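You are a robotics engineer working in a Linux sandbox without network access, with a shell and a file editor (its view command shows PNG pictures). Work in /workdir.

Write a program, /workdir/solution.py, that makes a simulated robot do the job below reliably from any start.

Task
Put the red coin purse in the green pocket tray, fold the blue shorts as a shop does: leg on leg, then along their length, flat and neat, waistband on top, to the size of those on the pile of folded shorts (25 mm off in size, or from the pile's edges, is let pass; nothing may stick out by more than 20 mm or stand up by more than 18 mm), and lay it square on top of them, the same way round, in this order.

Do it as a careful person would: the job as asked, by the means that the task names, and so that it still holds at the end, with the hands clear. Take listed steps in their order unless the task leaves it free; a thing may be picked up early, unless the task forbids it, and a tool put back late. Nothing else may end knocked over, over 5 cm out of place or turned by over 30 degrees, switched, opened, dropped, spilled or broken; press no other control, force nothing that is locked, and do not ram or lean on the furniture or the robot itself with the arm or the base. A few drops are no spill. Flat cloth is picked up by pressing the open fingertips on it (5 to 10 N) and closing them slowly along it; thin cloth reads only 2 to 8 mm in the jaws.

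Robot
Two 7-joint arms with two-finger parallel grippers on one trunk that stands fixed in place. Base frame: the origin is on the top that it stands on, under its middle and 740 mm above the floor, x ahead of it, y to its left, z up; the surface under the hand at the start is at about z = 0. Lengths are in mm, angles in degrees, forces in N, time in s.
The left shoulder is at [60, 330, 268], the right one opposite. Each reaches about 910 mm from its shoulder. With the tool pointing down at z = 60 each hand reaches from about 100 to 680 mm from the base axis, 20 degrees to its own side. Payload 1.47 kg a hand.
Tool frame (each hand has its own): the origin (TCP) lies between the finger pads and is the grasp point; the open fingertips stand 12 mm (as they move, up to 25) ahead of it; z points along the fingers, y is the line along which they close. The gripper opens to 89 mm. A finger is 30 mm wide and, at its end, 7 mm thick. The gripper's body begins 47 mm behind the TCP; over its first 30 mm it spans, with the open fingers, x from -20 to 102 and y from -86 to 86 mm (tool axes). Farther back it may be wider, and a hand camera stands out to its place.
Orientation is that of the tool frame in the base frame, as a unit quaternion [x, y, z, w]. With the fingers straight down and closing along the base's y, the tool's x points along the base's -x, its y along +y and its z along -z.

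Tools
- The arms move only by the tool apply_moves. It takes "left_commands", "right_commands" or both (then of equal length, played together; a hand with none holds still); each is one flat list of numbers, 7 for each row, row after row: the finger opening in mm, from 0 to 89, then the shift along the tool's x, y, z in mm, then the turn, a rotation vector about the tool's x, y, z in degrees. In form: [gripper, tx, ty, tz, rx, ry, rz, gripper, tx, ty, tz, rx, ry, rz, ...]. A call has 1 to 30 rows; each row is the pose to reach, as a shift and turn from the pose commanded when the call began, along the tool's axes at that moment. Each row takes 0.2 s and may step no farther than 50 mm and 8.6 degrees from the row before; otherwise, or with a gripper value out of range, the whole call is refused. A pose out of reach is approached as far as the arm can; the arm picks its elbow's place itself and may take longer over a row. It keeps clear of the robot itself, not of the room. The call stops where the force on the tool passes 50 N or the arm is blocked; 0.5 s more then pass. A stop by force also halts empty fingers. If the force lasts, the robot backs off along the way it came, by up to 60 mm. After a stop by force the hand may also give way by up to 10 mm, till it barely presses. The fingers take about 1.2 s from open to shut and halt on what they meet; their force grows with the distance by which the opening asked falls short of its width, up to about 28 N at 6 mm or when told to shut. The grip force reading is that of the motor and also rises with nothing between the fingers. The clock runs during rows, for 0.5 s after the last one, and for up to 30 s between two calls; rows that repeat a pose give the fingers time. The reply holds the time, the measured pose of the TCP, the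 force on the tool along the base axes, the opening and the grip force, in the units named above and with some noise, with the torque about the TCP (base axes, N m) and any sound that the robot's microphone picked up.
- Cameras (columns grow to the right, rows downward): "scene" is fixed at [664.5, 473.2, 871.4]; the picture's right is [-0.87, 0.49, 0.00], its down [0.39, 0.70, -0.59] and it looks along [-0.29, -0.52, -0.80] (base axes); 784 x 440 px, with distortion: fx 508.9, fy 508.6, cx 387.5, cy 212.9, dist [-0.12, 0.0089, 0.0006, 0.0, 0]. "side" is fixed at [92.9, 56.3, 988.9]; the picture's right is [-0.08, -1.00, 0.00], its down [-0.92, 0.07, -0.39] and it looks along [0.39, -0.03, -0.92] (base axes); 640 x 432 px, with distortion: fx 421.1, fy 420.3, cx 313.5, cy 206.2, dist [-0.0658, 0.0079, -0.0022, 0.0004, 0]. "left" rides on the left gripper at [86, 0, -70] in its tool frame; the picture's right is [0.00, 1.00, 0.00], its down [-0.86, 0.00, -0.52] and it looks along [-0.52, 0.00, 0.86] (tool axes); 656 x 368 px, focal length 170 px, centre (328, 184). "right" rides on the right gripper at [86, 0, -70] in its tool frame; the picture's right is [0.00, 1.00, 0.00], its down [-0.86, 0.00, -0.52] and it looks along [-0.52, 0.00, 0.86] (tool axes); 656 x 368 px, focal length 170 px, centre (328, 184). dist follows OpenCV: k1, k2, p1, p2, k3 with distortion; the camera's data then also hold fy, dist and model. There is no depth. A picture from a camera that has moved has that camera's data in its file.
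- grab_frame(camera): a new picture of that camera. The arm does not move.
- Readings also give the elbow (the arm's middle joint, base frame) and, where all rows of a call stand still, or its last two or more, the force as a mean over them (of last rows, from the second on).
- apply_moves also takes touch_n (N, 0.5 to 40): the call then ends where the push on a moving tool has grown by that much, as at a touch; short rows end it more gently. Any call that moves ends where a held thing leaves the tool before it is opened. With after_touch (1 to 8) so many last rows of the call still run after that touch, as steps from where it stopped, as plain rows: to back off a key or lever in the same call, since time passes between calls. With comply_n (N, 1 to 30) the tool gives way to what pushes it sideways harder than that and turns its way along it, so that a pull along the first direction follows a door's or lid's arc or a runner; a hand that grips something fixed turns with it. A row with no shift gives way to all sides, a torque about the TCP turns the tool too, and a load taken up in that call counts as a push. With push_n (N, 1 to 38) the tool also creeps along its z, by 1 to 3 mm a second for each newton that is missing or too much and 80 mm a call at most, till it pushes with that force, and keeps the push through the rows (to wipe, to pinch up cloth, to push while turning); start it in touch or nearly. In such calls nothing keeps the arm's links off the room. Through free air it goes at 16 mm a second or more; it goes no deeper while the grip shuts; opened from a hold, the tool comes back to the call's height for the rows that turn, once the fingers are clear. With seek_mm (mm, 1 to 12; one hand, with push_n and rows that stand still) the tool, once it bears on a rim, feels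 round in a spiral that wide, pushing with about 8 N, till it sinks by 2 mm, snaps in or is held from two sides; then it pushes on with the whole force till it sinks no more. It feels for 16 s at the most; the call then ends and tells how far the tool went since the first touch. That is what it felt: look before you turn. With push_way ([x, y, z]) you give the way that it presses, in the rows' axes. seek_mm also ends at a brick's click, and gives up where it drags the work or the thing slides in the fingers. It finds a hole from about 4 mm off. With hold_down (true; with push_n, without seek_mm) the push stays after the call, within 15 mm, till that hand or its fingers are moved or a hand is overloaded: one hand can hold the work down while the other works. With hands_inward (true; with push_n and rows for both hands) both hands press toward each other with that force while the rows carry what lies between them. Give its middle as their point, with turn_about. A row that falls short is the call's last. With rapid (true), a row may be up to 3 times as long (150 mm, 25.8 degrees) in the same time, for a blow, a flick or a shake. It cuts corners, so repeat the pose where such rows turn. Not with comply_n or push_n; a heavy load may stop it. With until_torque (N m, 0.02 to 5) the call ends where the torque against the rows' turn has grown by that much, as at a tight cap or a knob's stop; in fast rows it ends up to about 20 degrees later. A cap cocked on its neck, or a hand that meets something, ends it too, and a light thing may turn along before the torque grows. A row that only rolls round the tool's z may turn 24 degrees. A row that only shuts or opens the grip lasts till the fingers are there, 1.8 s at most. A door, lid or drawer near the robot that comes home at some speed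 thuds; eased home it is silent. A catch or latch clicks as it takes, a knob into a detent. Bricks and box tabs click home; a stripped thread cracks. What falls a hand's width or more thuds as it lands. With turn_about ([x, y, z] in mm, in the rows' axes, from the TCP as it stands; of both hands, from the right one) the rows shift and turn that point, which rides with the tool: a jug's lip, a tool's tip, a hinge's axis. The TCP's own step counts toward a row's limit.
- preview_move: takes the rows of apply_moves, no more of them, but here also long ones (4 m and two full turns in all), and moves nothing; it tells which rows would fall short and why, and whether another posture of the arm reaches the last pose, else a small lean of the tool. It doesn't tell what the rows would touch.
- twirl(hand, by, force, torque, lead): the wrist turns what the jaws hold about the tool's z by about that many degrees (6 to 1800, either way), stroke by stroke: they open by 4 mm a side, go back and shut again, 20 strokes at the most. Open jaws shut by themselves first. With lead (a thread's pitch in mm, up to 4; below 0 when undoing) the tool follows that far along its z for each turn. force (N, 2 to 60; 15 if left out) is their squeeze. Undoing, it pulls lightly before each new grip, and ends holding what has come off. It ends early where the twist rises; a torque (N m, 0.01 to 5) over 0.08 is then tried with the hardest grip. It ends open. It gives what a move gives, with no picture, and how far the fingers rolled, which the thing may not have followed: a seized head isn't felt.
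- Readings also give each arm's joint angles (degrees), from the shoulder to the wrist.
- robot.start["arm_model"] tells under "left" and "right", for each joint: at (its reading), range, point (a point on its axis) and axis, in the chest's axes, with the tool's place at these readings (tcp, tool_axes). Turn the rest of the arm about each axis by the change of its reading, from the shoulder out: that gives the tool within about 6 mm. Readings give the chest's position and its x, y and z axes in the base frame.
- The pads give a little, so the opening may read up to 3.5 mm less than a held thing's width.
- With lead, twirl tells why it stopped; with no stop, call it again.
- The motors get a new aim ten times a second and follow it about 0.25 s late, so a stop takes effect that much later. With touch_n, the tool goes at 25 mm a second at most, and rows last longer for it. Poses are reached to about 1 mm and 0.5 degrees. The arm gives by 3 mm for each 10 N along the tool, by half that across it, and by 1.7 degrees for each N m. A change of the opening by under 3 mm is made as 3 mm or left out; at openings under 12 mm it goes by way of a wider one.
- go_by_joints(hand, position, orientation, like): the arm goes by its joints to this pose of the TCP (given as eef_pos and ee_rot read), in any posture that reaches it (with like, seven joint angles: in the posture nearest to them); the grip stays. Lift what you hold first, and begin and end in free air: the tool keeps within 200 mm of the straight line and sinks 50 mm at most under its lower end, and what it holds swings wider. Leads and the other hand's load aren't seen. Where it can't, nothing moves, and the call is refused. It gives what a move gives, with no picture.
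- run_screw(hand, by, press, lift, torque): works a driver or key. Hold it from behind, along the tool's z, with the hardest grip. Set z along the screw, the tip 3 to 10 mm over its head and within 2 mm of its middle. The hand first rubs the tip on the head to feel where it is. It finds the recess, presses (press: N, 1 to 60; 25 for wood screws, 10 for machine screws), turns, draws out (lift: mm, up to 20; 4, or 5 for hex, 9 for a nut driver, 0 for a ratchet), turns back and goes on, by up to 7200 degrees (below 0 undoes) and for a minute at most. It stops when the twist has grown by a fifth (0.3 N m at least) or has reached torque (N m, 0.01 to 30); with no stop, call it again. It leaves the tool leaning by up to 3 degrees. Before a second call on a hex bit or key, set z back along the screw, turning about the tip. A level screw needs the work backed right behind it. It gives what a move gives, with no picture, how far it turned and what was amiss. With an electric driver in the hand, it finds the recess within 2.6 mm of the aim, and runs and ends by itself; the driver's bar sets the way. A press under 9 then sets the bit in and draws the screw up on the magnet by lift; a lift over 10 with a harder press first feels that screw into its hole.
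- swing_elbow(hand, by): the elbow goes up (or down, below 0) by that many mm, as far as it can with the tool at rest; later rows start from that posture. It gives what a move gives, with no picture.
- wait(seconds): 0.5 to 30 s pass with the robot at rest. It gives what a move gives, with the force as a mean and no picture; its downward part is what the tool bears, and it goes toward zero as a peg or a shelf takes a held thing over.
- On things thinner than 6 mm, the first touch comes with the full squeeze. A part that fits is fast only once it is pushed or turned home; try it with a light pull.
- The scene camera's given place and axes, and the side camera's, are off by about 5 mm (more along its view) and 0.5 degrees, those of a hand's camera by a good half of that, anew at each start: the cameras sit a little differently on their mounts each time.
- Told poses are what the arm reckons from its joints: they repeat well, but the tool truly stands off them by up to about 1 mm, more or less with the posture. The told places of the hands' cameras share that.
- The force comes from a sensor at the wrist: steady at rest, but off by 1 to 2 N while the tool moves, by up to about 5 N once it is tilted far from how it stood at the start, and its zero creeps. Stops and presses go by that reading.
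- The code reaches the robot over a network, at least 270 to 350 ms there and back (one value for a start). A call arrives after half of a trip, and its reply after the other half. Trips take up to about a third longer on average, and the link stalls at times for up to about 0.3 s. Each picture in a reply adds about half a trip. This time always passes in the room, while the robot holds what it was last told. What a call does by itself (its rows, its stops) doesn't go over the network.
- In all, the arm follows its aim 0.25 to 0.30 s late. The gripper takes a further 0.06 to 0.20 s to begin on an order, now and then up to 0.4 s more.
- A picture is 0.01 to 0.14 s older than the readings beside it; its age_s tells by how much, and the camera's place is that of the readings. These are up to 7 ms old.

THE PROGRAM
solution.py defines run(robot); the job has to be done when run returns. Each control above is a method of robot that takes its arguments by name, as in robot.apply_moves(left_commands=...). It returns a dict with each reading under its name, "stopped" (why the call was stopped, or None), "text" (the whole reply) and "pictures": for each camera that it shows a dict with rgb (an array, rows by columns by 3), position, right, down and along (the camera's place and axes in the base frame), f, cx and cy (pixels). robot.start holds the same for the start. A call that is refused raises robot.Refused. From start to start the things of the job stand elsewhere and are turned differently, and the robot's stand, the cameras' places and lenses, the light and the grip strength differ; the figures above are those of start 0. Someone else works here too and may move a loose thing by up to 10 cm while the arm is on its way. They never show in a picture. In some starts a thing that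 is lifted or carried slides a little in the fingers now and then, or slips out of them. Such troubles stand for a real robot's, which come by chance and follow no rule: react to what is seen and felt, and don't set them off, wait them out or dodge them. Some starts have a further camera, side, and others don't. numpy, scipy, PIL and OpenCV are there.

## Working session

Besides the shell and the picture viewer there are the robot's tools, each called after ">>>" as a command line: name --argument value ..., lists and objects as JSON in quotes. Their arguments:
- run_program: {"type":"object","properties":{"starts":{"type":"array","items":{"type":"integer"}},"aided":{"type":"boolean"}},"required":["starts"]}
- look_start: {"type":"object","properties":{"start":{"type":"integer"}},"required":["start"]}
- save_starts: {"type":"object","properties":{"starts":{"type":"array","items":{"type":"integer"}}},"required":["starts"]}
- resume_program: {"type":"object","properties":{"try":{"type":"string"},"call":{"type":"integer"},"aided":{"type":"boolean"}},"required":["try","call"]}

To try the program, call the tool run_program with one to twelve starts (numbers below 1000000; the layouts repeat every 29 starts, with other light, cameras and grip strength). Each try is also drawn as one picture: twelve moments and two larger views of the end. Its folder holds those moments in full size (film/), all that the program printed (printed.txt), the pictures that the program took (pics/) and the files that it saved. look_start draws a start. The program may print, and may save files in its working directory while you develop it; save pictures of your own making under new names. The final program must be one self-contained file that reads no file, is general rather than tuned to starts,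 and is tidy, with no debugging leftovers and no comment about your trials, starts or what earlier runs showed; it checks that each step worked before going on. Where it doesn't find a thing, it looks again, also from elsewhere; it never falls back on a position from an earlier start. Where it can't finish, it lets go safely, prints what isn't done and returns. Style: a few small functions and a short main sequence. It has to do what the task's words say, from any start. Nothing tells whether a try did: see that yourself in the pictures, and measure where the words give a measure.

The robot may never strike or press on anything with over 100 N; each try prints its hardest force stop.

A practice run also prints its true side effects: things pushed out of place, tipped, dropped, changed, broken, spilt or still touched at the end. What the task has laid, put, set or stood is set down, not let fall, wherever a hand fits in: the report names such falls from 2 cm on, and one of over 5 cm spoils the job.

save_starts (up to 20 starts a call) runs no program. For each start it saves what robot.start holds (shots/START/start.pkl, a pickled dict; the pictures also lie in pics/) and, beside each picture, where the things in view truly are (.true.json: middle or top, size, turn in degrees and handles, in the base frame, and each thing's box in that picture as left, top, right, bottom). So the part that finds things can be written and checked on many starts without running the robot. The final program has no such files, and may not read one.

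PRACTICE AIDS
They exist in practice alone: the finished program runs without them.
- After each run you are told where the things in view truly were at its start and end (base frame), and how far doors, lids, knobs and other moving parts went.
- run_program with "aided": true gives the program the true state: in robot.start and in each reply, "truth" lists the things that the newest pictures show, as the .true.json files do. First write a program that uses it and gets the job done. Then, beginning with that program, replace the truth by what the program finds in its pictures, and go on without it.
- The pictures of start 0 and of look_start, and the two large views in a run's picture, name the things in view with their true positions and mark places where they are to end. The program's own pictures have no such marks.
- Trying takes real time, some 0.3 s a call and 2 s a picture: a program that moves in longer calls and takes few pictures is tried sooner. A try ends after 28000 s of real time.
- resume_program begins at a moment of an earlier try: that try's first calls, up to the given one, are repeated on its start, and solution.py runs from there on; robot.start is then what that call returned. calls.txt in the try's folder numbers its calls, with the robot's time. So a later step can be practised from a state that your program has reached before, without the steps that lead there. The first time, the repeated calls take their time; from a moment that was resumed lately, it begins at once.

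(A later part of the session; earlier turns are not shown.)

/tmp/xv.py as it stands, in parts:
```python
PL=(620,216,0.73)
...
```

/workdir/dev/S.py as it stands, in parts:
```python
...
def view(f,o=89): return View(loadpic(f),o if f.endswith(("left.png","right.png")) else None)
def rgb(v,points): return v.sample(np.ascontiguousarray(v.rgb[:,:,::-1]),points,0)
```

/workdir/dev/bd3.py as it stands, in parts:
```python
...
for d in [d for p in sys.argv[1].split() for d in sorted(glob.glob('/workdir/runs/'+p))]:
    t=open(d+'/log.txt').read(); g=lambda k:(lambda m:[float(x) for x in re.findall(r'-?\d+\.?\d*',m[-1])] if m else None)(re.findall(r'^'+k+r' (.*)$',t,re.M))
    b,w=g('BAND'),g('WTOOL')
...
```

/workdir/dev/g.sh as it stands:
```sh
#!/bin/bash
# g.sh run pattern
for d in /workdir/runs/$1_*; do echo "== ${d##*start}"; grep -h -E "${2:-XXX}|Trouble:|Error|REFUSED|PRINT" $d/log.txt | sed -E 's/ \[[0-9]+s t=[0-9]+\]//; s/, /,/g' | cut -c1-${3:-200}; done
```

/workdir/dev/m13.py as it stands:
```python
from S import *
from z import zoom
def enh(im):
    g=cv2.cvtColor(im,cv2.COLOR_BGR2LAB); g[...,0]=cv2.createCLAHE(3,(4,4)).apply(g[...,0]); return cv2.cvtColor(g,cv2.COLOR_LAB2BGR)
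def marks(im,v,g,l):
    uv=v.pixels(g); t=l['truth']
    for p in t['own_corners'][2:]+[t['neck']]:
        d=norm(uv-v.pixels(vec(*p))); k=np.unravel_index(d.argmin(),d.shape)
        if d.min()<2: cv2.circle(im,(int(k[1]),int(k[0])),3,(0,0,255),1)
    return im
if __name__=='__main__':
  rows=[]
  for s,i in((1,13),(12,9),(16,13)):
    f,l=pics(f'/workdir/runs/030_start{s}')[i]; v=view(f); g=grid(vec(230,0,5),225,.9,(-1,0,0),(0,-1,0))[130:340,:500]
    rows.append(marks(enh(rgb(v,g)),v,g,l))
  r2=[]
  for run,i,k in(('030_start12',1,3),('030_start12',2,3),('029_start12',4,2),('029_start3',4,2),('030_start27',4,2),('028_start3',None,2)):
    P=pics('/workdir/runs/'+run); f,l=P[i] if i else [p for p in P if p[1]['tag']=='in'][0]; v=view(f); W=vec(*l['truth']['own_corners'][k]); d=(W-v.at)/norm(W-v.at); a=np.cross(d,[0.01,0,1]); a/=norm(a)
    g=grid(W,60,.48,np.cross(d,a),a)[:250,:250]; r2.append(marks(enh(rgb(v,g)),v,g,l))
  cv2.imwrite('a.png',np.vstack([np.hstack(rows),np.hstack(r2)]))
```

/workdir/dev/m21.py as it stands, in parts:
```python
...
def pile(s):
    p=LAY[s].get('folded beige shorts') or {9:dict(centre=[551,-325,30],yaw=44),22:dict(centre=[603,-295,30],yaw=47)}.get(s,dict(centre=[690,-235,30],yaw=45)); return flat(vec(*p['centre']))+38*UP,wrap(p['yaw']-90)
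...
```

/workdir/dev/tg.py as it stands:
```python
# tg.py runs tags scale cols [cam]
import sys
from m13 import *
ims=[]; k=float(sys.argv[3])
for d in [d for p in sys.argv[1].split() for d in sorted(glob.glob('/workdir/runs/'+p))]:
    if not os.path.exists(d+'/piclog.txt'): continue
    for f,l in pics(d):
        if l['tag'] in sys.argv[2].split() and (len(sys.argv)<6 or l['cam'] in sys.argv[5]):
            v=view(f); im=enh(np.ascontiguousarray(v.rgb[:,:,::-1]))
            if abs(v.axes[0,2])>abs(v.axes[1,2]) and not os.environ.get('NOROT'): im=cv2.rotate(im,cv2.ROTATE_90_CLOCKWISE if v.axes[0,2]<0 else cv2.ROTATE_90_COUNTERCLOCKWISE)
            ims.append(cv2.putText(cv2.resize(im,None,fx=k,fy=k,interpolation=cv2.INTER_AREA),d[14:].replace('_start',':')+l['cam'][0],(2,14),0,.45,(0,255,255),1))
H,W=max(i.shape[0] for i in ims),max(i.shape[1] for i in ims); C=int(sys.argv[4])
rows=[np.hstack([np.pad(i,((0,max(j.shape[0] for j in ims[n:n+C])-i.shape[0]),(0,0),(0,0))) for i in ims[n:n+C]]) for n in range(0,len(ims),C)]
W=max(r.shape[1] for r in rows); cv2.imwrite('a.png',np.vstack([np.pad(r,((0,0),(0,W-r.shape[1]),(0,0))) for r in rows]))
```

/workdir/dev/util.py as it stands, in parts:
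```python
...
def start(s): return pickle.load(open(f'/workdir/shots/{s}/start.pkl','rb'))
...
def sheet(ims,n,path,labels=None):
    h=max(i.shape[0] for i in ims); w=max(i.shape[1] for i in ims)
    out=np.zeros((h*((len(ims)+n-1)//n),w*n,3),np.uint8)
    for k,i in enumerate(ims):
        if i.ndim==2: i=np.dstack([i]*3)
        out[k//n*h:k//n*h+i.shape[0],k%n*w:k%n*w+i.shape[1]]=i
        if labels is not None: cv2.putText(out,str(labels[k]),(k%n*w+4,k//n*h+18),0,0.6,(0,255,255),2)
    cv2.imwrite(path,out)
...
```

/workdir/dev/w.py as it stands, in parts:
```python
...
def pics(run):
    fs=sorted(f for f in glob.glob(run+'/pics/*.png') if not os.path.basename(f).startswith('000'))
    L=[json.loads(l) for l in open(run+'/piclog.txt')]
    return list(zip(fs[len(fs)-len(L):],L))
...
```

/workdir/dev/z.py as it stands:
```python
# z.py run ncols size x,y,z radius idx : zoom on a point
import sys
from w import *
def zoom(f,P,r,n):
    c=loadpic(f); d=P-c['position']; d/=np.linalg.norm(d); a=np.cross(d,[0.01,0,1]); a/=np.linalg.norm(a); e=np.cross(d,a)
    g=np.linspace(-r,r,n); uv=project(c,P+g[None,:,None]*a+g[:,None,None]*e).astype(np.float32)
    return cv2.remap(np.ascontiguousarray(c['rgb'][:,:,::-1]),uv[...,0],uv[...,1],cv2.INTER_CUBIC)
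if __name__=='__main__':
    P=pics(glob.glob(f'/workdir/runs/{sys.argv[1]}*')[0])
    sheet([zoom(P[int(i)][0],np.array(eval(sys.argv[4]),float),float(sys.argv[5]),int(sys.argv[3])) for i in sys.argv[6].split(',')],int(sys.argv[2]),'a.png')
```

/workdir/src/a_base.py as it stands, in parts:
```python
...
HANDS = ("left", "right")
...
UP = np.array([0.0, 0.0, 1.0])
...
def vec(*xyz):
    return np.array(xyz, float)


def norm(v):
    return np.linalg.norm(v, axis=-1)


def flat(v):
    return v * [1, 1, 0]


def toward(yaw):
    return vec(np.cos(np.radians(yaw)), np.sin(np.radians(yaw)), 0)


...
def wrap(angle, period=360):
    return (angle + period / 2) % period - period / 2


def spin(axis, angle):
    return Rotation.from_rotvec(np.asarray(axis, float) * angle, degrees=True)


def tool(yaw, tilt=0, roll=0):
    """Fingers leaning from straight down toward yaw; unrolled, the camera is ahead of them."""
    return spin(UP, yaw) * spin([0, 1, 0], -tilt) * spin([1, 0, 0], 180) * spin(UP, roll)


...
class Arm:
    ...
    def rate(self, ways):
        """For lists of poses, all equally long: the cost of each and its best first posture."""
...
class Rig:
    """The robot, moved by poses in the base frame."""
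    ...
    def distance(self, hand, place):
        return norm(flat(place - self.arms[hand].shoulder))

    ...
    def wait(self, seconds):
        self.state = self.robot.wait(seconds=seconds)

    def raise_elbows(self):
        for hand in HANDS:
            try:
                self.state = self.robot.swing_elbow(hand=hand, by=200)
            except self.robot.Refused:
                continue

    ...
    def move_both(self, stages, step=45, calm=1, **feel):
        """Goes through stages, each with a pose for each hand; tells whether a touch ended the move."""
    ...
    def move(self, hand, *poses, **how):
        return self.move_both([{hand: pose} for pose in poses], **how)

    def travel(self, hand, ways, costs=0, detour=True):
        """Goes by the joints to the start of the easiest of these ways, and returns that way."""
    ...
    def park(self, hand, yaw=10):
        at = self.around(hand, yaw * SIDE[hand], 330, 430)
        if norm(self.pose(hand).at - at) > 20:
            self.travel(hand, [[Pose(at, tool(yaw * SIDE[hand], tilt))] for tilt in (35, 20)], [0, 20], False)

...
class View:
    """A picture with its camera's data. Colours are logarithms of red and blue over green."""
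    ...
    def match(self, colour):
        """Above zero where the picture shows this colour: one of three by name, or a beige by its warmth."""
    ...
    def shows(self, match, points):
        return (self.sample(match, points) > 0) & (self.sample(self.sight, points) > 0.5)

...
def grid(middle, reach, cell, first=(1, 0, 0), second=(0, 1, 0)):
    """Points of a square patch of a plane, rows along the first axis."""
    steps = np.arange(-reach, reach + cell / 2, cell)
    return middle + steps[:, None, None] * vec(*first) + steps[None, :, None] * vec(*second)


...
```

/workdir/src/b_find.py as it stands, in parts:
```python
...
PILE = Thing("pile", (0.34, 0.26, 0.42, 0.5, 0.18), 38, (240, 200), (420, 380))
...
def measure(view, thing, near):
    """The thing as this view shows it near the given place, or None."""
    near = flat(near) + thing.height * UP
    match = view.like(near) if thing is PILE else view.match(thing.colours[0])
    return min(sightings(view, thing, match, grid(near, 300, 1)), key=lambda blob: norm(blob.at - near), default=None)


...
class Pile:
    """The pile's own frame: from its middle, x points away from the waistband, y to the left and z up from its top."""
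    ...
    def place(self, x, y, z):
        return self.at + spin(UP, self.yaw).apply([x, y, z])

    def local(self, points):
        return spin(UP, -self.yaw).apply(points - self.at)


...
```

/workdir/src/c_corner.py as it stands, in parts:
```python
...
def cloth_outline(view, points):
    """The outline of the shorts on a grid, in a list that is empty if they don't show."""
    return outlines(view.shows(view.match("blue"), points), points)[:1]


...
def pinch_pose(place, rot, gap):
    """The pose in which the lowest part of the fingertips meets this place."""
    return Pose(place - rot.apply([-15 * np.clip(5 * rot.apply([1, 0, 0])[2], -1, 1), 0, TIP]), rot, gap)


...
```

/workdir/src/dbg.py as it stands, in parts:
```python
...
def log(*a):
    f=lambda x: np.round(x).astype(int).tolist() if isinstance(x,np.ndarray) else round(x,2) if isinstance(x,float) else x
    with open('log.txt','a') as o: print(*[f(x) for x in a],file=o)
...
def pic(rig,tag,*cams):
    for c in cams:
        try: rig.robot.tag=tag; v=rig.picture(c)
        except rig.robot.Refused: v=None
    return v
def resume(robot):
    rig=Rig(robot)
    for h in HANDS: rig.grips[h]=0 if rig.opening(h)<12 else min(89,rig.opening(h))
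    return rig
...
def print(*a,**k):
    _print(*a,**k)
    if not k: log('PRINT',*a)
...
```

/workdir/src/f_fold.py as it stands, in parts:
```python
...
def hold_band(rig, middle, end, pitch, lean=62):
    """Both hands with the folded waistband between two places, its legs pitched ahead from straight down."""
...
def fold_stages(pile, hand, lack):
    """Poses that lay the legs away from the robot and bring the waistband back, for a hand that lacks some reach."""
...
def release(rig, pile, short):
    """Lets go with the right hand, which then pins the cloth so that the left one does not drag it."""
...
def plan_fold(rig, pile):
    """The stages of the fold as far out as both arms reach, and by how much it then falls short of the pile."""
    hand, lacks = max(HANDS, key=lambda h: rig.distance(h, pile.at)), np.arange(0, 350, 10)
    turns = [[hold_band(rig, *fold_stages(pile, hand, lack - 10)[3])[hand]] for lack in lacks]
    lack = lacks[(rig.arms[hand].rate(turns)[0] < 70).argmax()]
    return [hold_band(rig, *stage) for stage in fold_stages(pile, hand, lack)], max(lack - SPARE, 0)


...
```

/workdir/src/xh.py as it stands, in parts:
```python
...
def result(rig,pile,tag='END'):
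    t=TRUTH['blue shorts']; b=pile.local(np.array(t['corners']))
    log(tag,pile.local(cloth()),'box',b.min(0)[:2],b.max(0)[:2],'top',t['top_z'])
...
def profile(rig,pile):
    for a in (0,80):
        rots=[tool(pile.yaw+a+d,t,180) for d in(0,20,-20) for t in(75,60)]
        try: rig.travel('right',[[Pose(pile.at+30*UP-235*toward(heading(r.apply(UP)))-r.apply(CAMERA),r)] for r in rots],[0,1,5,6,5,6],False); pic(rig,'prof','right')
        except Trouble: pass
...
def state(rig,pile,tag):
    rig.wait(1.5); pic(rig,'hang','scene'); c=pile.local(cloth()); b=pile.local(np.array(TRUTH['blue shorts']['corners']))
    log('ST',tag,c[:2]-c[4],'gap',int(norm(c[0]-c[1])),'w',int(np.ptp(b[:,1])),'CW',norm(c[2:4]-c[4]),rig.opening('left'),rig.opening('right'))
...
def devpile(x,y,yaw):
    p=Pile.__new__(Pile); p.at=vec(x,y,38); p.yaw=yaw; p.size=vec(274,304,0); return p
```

>>> resume_program --try "132_start116" --call 83 --aided true

```text
start 116: the program ran to its end; ended at 281 s after 38 calls; force stops 0; side effects: none; picture: runs/134_start116/film.png
truly, at the start (base frame, mm): red coin purse middle [443.0, -11.0, 10.0], turned 171.0 degrees; din dish top [364.0, 203.0, 4.0], turned 165.0 degrees; blue shorts middle [676.0, -215.0, 34.0], its own corners (two of the hem, then the upper outer ends) [[723.0, -214.0, 1.0], [683.0, -90.0, 1.0], [582.0, -116.0, 5.0], [592.0, -266.0, 2.0]], the middle of its top edge [638.0, -146.0, 1.0], 18% lying open; green pocket tray middle [364.0, 203.0, 11.0], turned 165.0 degrees; folded beige shorts middle [619.0, 225.0, 30.0], turned 91.0 degrees; folded grey shorts middle [638.0, 239.0, 14.0], turned 88.0 degrees; linen board middle [621.0, 229.0, 3.0], turned 90.0 degrees
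truly, at the end (base frame, mm): red coin purse middle [364.0, 203.0, 14.0], turned -104.0 degrees; din dish top [364.0, 203.0, 4.0], turned 165.0 degrees; blue shorts middle [627.0, 203.0, 51.0], its own corners (two of the hem, then the upper outer ends) [[562.0, 358.0, 45.0], [610.0, 375.0, 39.0], [481.0, 249.0, 52.0], [476.0, 250.0, 36.0]], the middle of its top edge [481.0, 65.0, 45.0], 32% lying open; folded beige shorts middle [619.0, 225.0, 30.0], turned 91.0 degrees; folded grey shorts middle [638.0, 239.0, 14.0], turned 88.0 degrees; linen board middle [621.0, 229.0, 3.0], turned 90.0 degrees; green pocket tray middle [364.0, 203.0, 11.0], turned 165.0 degrees; upper tier middle [697.0, 24.0, -178.0], turned 180.0 degrees; beige picnic tray middle [654.0, 102.0, -198.0], turned 180.0 degrees; lower tier middle [697.0, 180.0, -178.0], turned 180.0 degrees
```

```bash
cd /workdir/dev; ./g.sh 134 "^(ST|CRASH)" 130; NOROT=1 python3 tg.py '134_*' prof 1 2
```

```text
== 116
ST 0 [[-56,143,6],[-8,159,1],[-142,33,13],[-146,35,-3],[-142,-150,6]] box [-142,-150] [141,153] top 85.0
ST [133,89,10]
ST 90 [[-56,143,7],[-8,159,1],[-141,34,13],[-146,36,-3],[-142,-150,6]] box [-142,-150] [141,153] top 84.0
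ST [133,-1,11]
ST 0 [[-56,143,7],[-8,159,1],[-139,35,13],[-144,36,-2],[-141,-149,7]] box [-141,-149] [141,153] top 82.0
ST [133,-91,9]
ST -90 [[-56,143,7],[-8,159,1],[-139,35,14],[-144,36,-2],[-141,-149,7]] box [-141,-149] [141,153] top 79.0
ST end [[-56,143,7],[-8,159,1],[-139,35,14],[-144,36,-2],[-141,-149,7]] box [-141,-149] [141,153] top 79.0
```

View /workdir/dev/a.png

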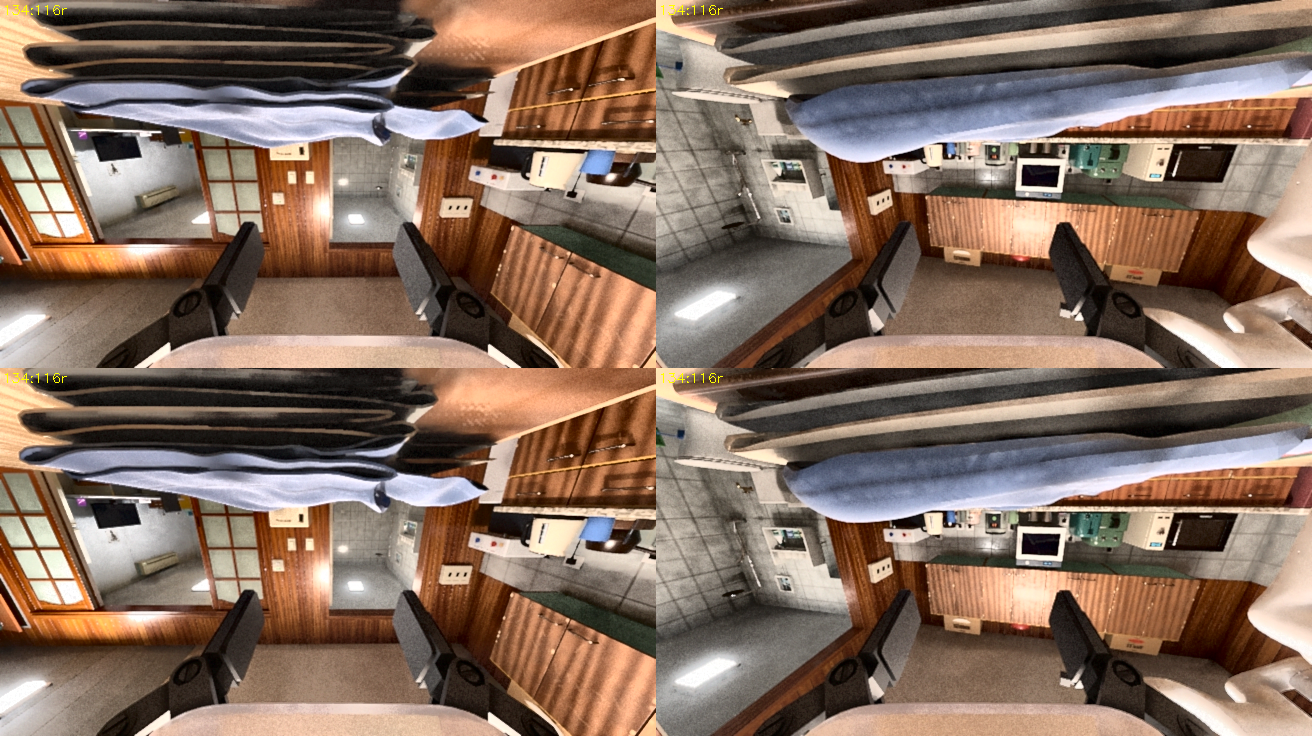

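```bash
cd /workdir/src; cat > x22.py <<'E'
def top(rig,pile,tag):
    pic(rig,'st','scene'); result(rig,pile,'ST '+str(tag))
def run(robot):
    rig=resume(robot); pile=devpile(*PL); stages,short=plan_fold(rig,pile); rig.raise_elbows(); rig.wait(2)
    rig.move_both(stages[1:4], step=25, calm=3); rig.raise_elbows(); rig.move_both(stages[4:], step=25); release(rig,pile,short); top(rig,pile,0)
    rig.park('right'); rot=tool(pile.yaw,25); P=lambda x,y,z:pinch_pose(pile.place(x,y,z),rot,22)
    rig.travel('left',[[P(110,0,120)]]); rig.move('left',P(110,0,100))
    for x,z,ys in PATS:
        rig.move('left',*[P(x,y,h) for y in ys for h in(60,60,z+8,z,z,z,z,60)][:-1],step=35); f=rig.state['left_ft_force'][2]
        rig.move('left',P(x,ys[-1],70)); top(rig,pile,(x,z,f))
    rig.park('left'); rig.wait(10); profile(rig,pile); top(rig,pile,'end')
E
./v "PL=(620,216,.73);PATS=[(118,10,(100,55,10,-35,-80,-125)),(100,10,(100,55,10,-35,-80,-125)),(130,8,(100,55,10,-35,-80,-125)),(75,10,(100,55,10,-35,-80,-125))]" x22.py
```

```text
(no output)
```

>>> resume_program --try "132_start116" --call 83 --aided true

```text
start 116: the program ran to its end; ended at 332 s after 43 calls; force stops 0; side effects: none; picture: runs/135_start116/film.png
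truly, at the start (base frame, mm): red coin purse middle [443.0, -11.0, 10.0], turned 171.0 degrees; din dish top [364.0, 203.0, 4.0], turned 165.0 degrees; blue shorts middle [676.0, -215.0, 34.0], its own corners (two of the hem, then the upper outer ends) [[723.0, -214.0, 1.0], [683.0, -90.0, 1.0], [582.0, -116.0, 5.0], [592.0, -266.0, 2.0]], the middle of its top edge [638.0, -146.0, 1.0], 18% lying open; green pocket tray middle [364.0, 203.0, 11.0], turned 165.0 degrees; folded beige shorts middle [619.0, 225.0, 30.0], turned 91.0 degrees; folded grey shorts middle [638.0, 239.0, 14.0], turned 88.0 degrees; linen board middle [621.0, 229.0, 3.0], turned 90.0 degrees
truly, at the end (base frame, mm): red coin purse middle [364.0, 203.0, 14.0], turned -104.0 degrees; din dish top [364.0, 203.0, 4.0], turned 165.0 degrees; blue shorts middle [625.0, 205.0, 51.0], its own corners (two of the hem, then the upper outer ends) [[560.0, 362.0, 42.0], [611.0, 376.0, 39.0], [483.0, 248.0, 53.0], [478.0, 250.0, 36.0]], the middle of its top edge [482.0, 65.0, 44.0], 33% lying open; folded beige shorts middle [619.0, 224.0, 30.0], turned 91.0 degrees; folded grey shorts middle [638.0, 239.0, 14.0], turned 88.0 degrees; linen board middle [621.0, 229.0, 3.0], turned 90.0 degrees; green pocket tray middle [364.0, 203.0, 11.0], turned 165.0 degrees; upper tier middle [697.0, 24.0, -178.0], turned 180.0 degrees; beige picnic tray middle [654.0, 102.0, -198.0], turned 180.0 degrees; lower tier middle [697.0, 180.0, -178.0], turned 180.0 degrees
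```

```bash
cd /workdir/dev; ./g.sh 135 "^(ST|CRASH)" 130; NOROT=1 python3 tg.py '135_*' prof 1 2; python3 -c "
import cv2; a=cv2.imread('a.png'); cv2.imwrite('a.png',a[:200][::-1,::-1])"
```

```text
== 116
ST 0 [[-58,147,3],[-7,160,1],[-141,34,13],[-144,37,-3],[-142,-148,6]] box [-142,-152] [147,159] top 87.0
ST (118,10,0.2) [[-58,147,3],[-7,160,1],[-140,35,13],[-144,37,-3],[-141,-148,6]] box [-141,-152] [142,159] top 79.0
ST (100,10,1.1) [[-58,147,3],[-7,160,1],[-138,35,15],[-143,36,-3],[-141,-148,6]] box [-141,-153] [142,159] top 78.0
ST (130,8,0.2) [[-58,147,3],[-7,160,1],[-138,35,15],[-143,36,-3],[-141,-148,6]] box [-141,-153] [142,159] top 77.0
ST (75,10,4.7) [[-58,147,4],[-7,160,1],[-137,34,15],[-142,36,-2],[-140,-149,6]] box [-140,-149] [142,159] top 74.0
ST end [[-58,147,4],[-7,160,1],[-137,34,15],[-142,36,-2],[-140,-149,6]] box [-140,-149] [142,159] top 74.0
```

View /workdir/dev/a.png

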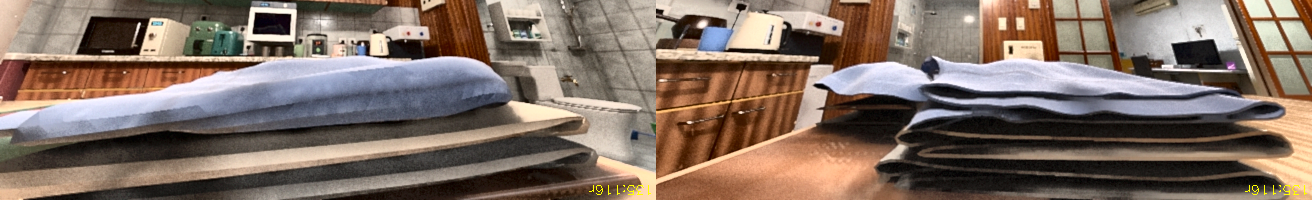

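```bash
cd /workdir/dev; head -12 S.py; python3 - <<'E'
from m13 import *
import re
ims=[]
for s,(x,y,a) in {116:(619,225,1),124:(635,-178,-45),125:(551,-325,-46),141:(698,-250,-43)}.items():
    d=f'/workdir/runs/132_start{s}'; c=vec(x,y,38)
    f=min([f for f,l in pics(d) if l['tag']=='look'],key=lambda f:norm(flat(view(f).at-c))); v=view(f)
    b=measure(v,PILE,c); g=grid(c,190,1,-toward(a),-toward(a+90)); im=rgb(v,g).copy()
    o=spin(UP,-a).apply(b.outline-c)
    for p in o[::6]: cv2.circle(im,(int(190-p[1]),int(190-p[0])),1,(0,0,255),-1)
    cv2.rectangle(im,(190-158,190-139),(190+158,190+139),(255,255,0),1); ims.append(im); print(o.min(0),o.max(0))
cv2.imwrite('a.png',np.hstack(ims))
E
```

```text
import glob as _g
from w import *
for _f in sorted(_g.glob('/workdir/src/[a-h]_*.py')): exec(compile(open(_f).read(),_f,'exec'))
def view(f,o=89): return View(loadpic(f),o if f.endswith(("left.png","right.png")) else None)
def rgb(v,points): return v.sample(np.ascontiguousarray(v.rgb[:,:,::-1]),points,0)
[-135.27106923 -159.2825955     0.        ] [136.68977468 142.51939731   0.        ]
[-135.76450199 -152.73506474    0.        ] [135.05739521 146.37110371   0.        ]
[-142.17209807 -153.59317725    0.        ] [137.01689066 150.82885711   0.        ]
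[-137.32847704 -152.0542318     0.        ] [137.33745346 145.15799354   0.        ]
```

View /workdir/dev/a.png

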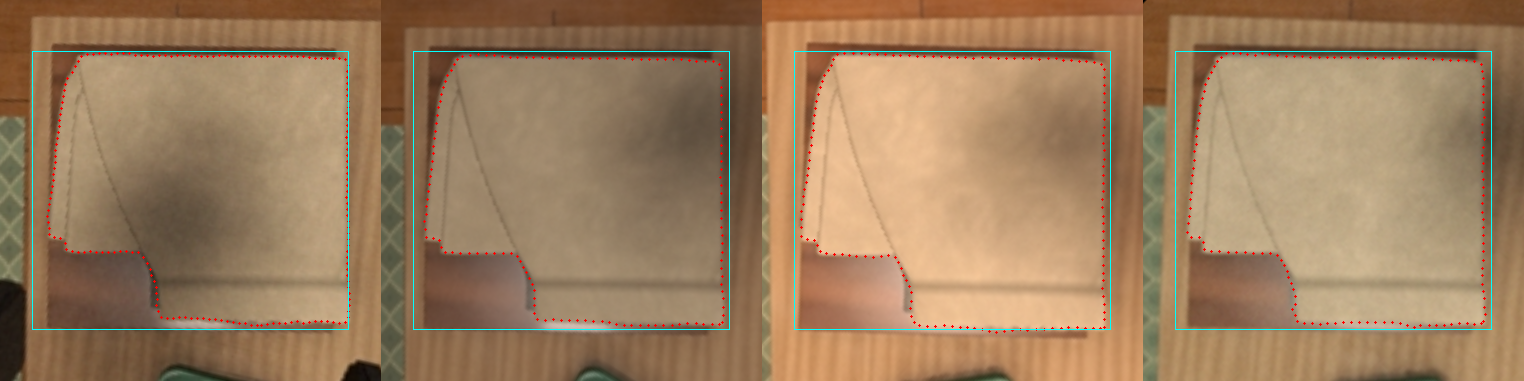

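```bash
cd /workdir/dev; cat > r3.py <<'E'
import sys,re
from m13 import *
def nums(t,k): return [[float(x) for x in re.findall(r'-?\d+\.?\d*',m)] for m in re.findall(r'^'+k+r' (.*)$',t,re.M)]
def getpile(d):
    n=nums(open(d+'/log.txt').read(),'PILE')
    if not n: return None
    n=n[-1]; p=Pile.__new__(Pile); p.at=vec(*n[:3]); p.yaw=n[3]; p.size=vec(*n[4:7]); return p
if __name__=='__main__':
  R=[]
  for d in [d for p in sys.argv[1].split() for d in sorted(glob.glob('/workdir/runs/'+p))]:
    p=getpile(d)
    if not p: continue
    for f,l in pics(d):
      if l['tag'] not in sys.argv[2].split(): continue
      v=view(f); G=grid(p.place(0,0,0),220,1.7,-toward(p.yaw),-toward(p.yaw+90))[:230,:258]; im=enh(rgb(v,G)).copy()
      for c in p.local(np.array(l['truth']['own_corners'][:2])) if l['truth'] else []: cv2.circle(im,(int((220-c[1])/1.7),int((220-c[0])/1.7)),3,(0,0,255),1)
      for o in cloth_outline(v,grid(p.at,220,2)):
        for c in p.local(o)[::4]: cv2.circle(im,(int((220-c[1])/1.7),int((220-c[0])/1.7)),0,(0,255,0),1)
      cv2.rectangle(im,(int(68/1.7),int(83/1.7)),(int(372/1.7),int(357/1.7)),(0,255,255),1)
      R.append(cv2.putText(im,d.split('start')[1],(2,225),0,.45,(0,0,0),1))
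  sheet(R,6,'a.png')
E
python3 r3.py '132_*' r3
```

```text
(no output)
```

View /workdir/dev/a.png

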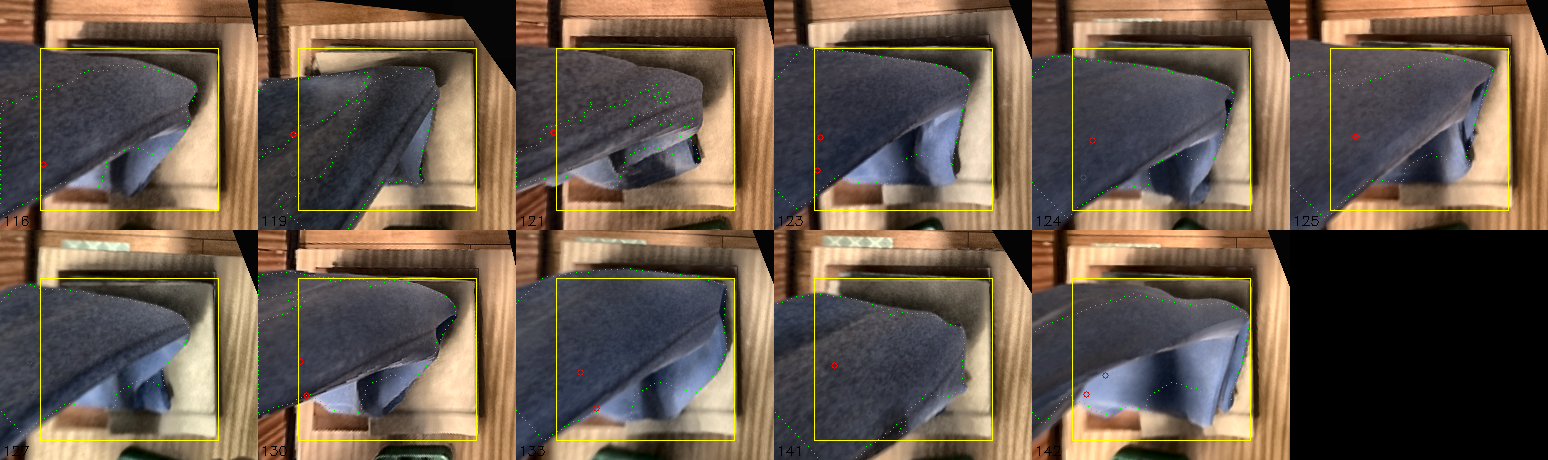

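```bash
cd /workdir/dev; cat > r0.py <<'E'
from r3 import *
R=[];X=[]
for d in [d for p in sys.argv[1].split() for d in sorted(glob.glob('/workdir/runs/'+p))]:
    t=open(d+'/log.txt').read(); p=getpile(d)
    if not nums(t,'END'): continue
    if not p:
        from m21 import pile
        s=int(d.split('start')[1])%29
        if s in(1,9,17): continue
        P,A=pile(s); p=Pile.__new__(Pile); p.at=P-4*toward(A+90); p.yaw=A
    f,l=[q for q in pics(d) if q[1]['tag']=='r0'][-1]; v=view(f)
    G=grid(p.place(-50,0,100),220,2,-toward(p.yaw),-toward(p.yaw+90))[30:190]; im=rgb(v,G).copy()
    o=p.local(cloth_outline(v,G)[0])
    for c in o[::3]: cv2.circle(im,(int((220-c[1])/2),int((110-c[0])/2)),0,(0,255,0),1)
    E,W,H=nums(t,'END')[-1],nums(t,'WTOOL')[-1],nums(t,'HANG')[-1]; y=o[:,1].min()
    m=v.shows(v.match('blue'),G).sum(0); cs=np.cumsum(m[::-1]); y2=-220+2*np.argmax(cs*4>2000)
    X.append([y,y2,(W[3]+W[6])/2,W[6]-W[3],(E[1]+E[4])/2,max(E[1],E[4]),(H[1]+H[4])/2]); print(d[14:],np.round(X[-1]))
    R.append(cv2.putText(im,d.split('start')[1],(2,155),0,.45,(0,0,0),1))
sheet(R,7,'a.png'); X=np.array(X); print(np.round(np.corrcoef(X.T)[4],2))
for k in(0,1,2): a=np.polyfit(X[:,k],X[:,4],1); print(a,(np.polyval(a,X[:,k])-X[:,4]).std(),X[:,4].std())
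E
python3 r0.py '132_* 124_*'
```

```text
132_start116 [-50. -16.  -6.  -5. 152. 160. 151.]
132_start119 [-56.  -6. -10. -10. 159. 159. 166.]
132_start121 [-92. -28. -11.  12. 144. 157. 137.]
132_start123 [-76. -42.  -3.  -2. 144. 146. 149.]
132_start124 [-88. -40.   4.  -7. 126. 134. 126.]
132_start125 [-74. -36.   1. -10. 130. 152. 146.]
132_start127 [-64. -10. -14.  -1. 168. 171. 172.]
132_start130 [-66. -24. -12.  -9. 144. 148. 140.]
132_start133 [-102.  -48.   13.    4.   98.  112.  100.]
132_start141 [-118.  -70.   21.   20.   88.  118.   94.]
132_start142 [-100.  -50.   18.  -19.  112.  128.  115.]
124_start100 [-86. -42. -11.   4. 131. 135. 126.]
124_start111 [-76. -30.  -8. -17. 144. 167. 142.]
124_start112 [-72. -34. -17. -16. 137. 138. 141.]
124_start113 [-66. -22. -11. -20. 151. 173. 151.]
124_start87 [-52.   0. -18. -35. 159. 175. 169.]
124_start89 [-88. -52.  -2.   0. 129. 130. 130.]
124_start90 [-104.  -54.   -9.   12.  134.  164.  140.]
124_start93 [-82. -50.  -6. -15. 142. 151. 142.]
124_start95 [-78. -48.  -3. -14. 134. 154. 136.]
[ 0.85  0.83 -0.87 -0.45  1.    0.87  0.97]
[  0.92541966 209.82086331] 10.065928356046685 19.213601952783346
[  0.9037203  167.97058255] 10.762300254744243 19.213601952783346
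[ -1.56575578 129.67382571] 9.565316712214084 19.213601952783346
```

View /workdir/dev/a.png

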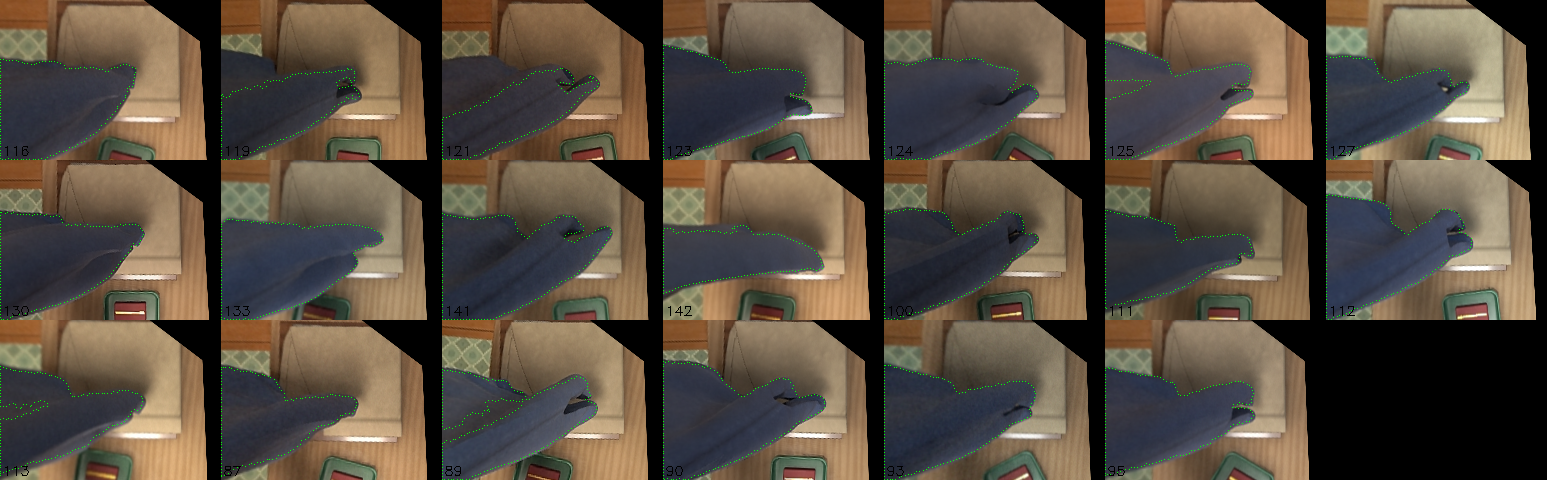

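```bash
cd /workdir/dev; cat e21.py | tail -30; python3 - <<'E'
from S import *
import json,pickle
class R:
    pass
ims=[]
for s in range(29):
    st=pickle.load(open(f'../shots/{s}/start.pkl','rb')); T={}
    for f in glob.glob(f'../shots/{s}/pics/*.true.json'):
        j=json.load(open(f))
        for t in (j if isinstance(j,list) else j['things']): T[t['name']]=t
    r=R(); r.start=st; rig=Rig(r)
    if 'folded beige shorts' not in T: continue
    t=T['folded beige shorts']; p=Pile.__new__(Pile); p.at=flat(vec(*t['centre']))+38*UP; p.yaw=wrap(t['yaw']-90); p.size=vec(274,304,0)
    hand, lacks = max(HANDS, key=lambda h: rig.distance(h, p.at)), np.arange(0, 350, 10)
    lack = lacks[(rig.arms[hand].rate([[hold_band(rig, *fold_stages(p, hand, l - 10)[3])[hand]] for l in lacks])[0] < 70).argmax()]
    print(s,p.at[:2].astype(int),int(p.yaw),hand[0],lack,end=' | ')
    if s in(16,27):
        print('\n',{k:v['centre'] for k,v in T.items() if 'centre' in v and v['centre'][2]>-20})
        for c in ('scene','side'):
          if c in st['pictures']:
            v=View(st['pictures'][c]); ims.append(rgb(v,grid(vec(450,450 if s==16 else -350,10),600,3,(-1,0,0),(0,-1,0))))
cv2.imwrite('a.png',np.hstack(ims))
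E
```

```text
def run(robot):
    b=Bot(robot)
    P=lambda x,y,z:O+u*x+v*y+UP*z
    def look():
        b.do('right',[(b.pose('right')[0]*[1,1,0]+UP*150,None),eye(P(60,-110,170),P(20,110,0))]); b.pic('right'); see(b); rel(b)
    way(b,low(-188,32)); release(b)
    b.joints('right',*eye(P(60,-110,190),P(20,110,0))); look()
    R=tool(A+90,0)
    pinch(b,'right',P(72,130,0),R,60,70)
    p=b.pose('right')[0]
    b.do('right',[(p+UP*8,),(p+UP*8+u*52,),(p+UP*4+u*52,),(None,None,40),(p+UP*60+u*58,)],step=10); look()
    W=[]
    for x,y,a in[(112,y,0) for y in(25,50,125,150,205,230)]+[(112-k*.95,250-k*.3,107) for k in(25,50,125,150,200)]:
        W+=[(P(x,y,75),tool(A+a,0),44),(P(x,y,31),),(None,),(P(x,y,75),)]
    b.do('right',W)
    look()
0 [619 225] 1 r 0 | 1 [517 -83] -46 l 0 | 2 [ 599 -144] -40 l 0 | 3 [ 655 -358] -47 l 80 | 4 [ 664 -282] -41 l 30 | 5 [619 233] 0 r 0 | 6 [ 582 -308] -43 l 0 | 7 [ 586 -278] -45 l 0 | 8 [ 635 -178] -45 l 0 | 10 [ 632 -239] -43 l 0 | 11 [ 580 -292] -41 l 0 | 12 [ 666 -202] -42 l 0 | 13 [ 655 -219] -44 l 0 | 14 [617 209] 1 r 0 | 15 [ 562 -313] -45 l 0 | 16 [422 592] 49 r 220 | 
 {'red coin purse': [479.0, 297.0, 10.0], 'blue shorts': [772.0, 303.0, 34.0], 'folded beige shorts': [422.0, 592.0, 30.0], 'folded grey shorts': [425.0, 613.0, 14.0], 'linen board': [420.0, 596.0, 3.0], 'green pocket tray': [238.0, 429.0, 11.0]}
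17 [ 519 -139] -42 l 0 | 18 [625 218] 2 r 0 | 19 [ 571 -310] -44 l 0 | 20 [ 596 -276] -47 l 0 | 21 [ 653 -359] -41 l 90 | 23 [617 227] 2 r 0 | 24 [ 600 -291] -42 l 0 | 26 [ 582 -220] -44 l 0 | 27 [ 502 -516] -91 l 140 | 
 {'red coin purse': [279.0, -361.0, 10.0], 'blue shorts': [97.0, -579.0, 34.0], 'green pocket tray': [468.0, -261.0, 11.0], 'folded beige shorts': [502.0, -516.0, 30.0]}
28 [ 636 -254] -43 l 0 | 
```

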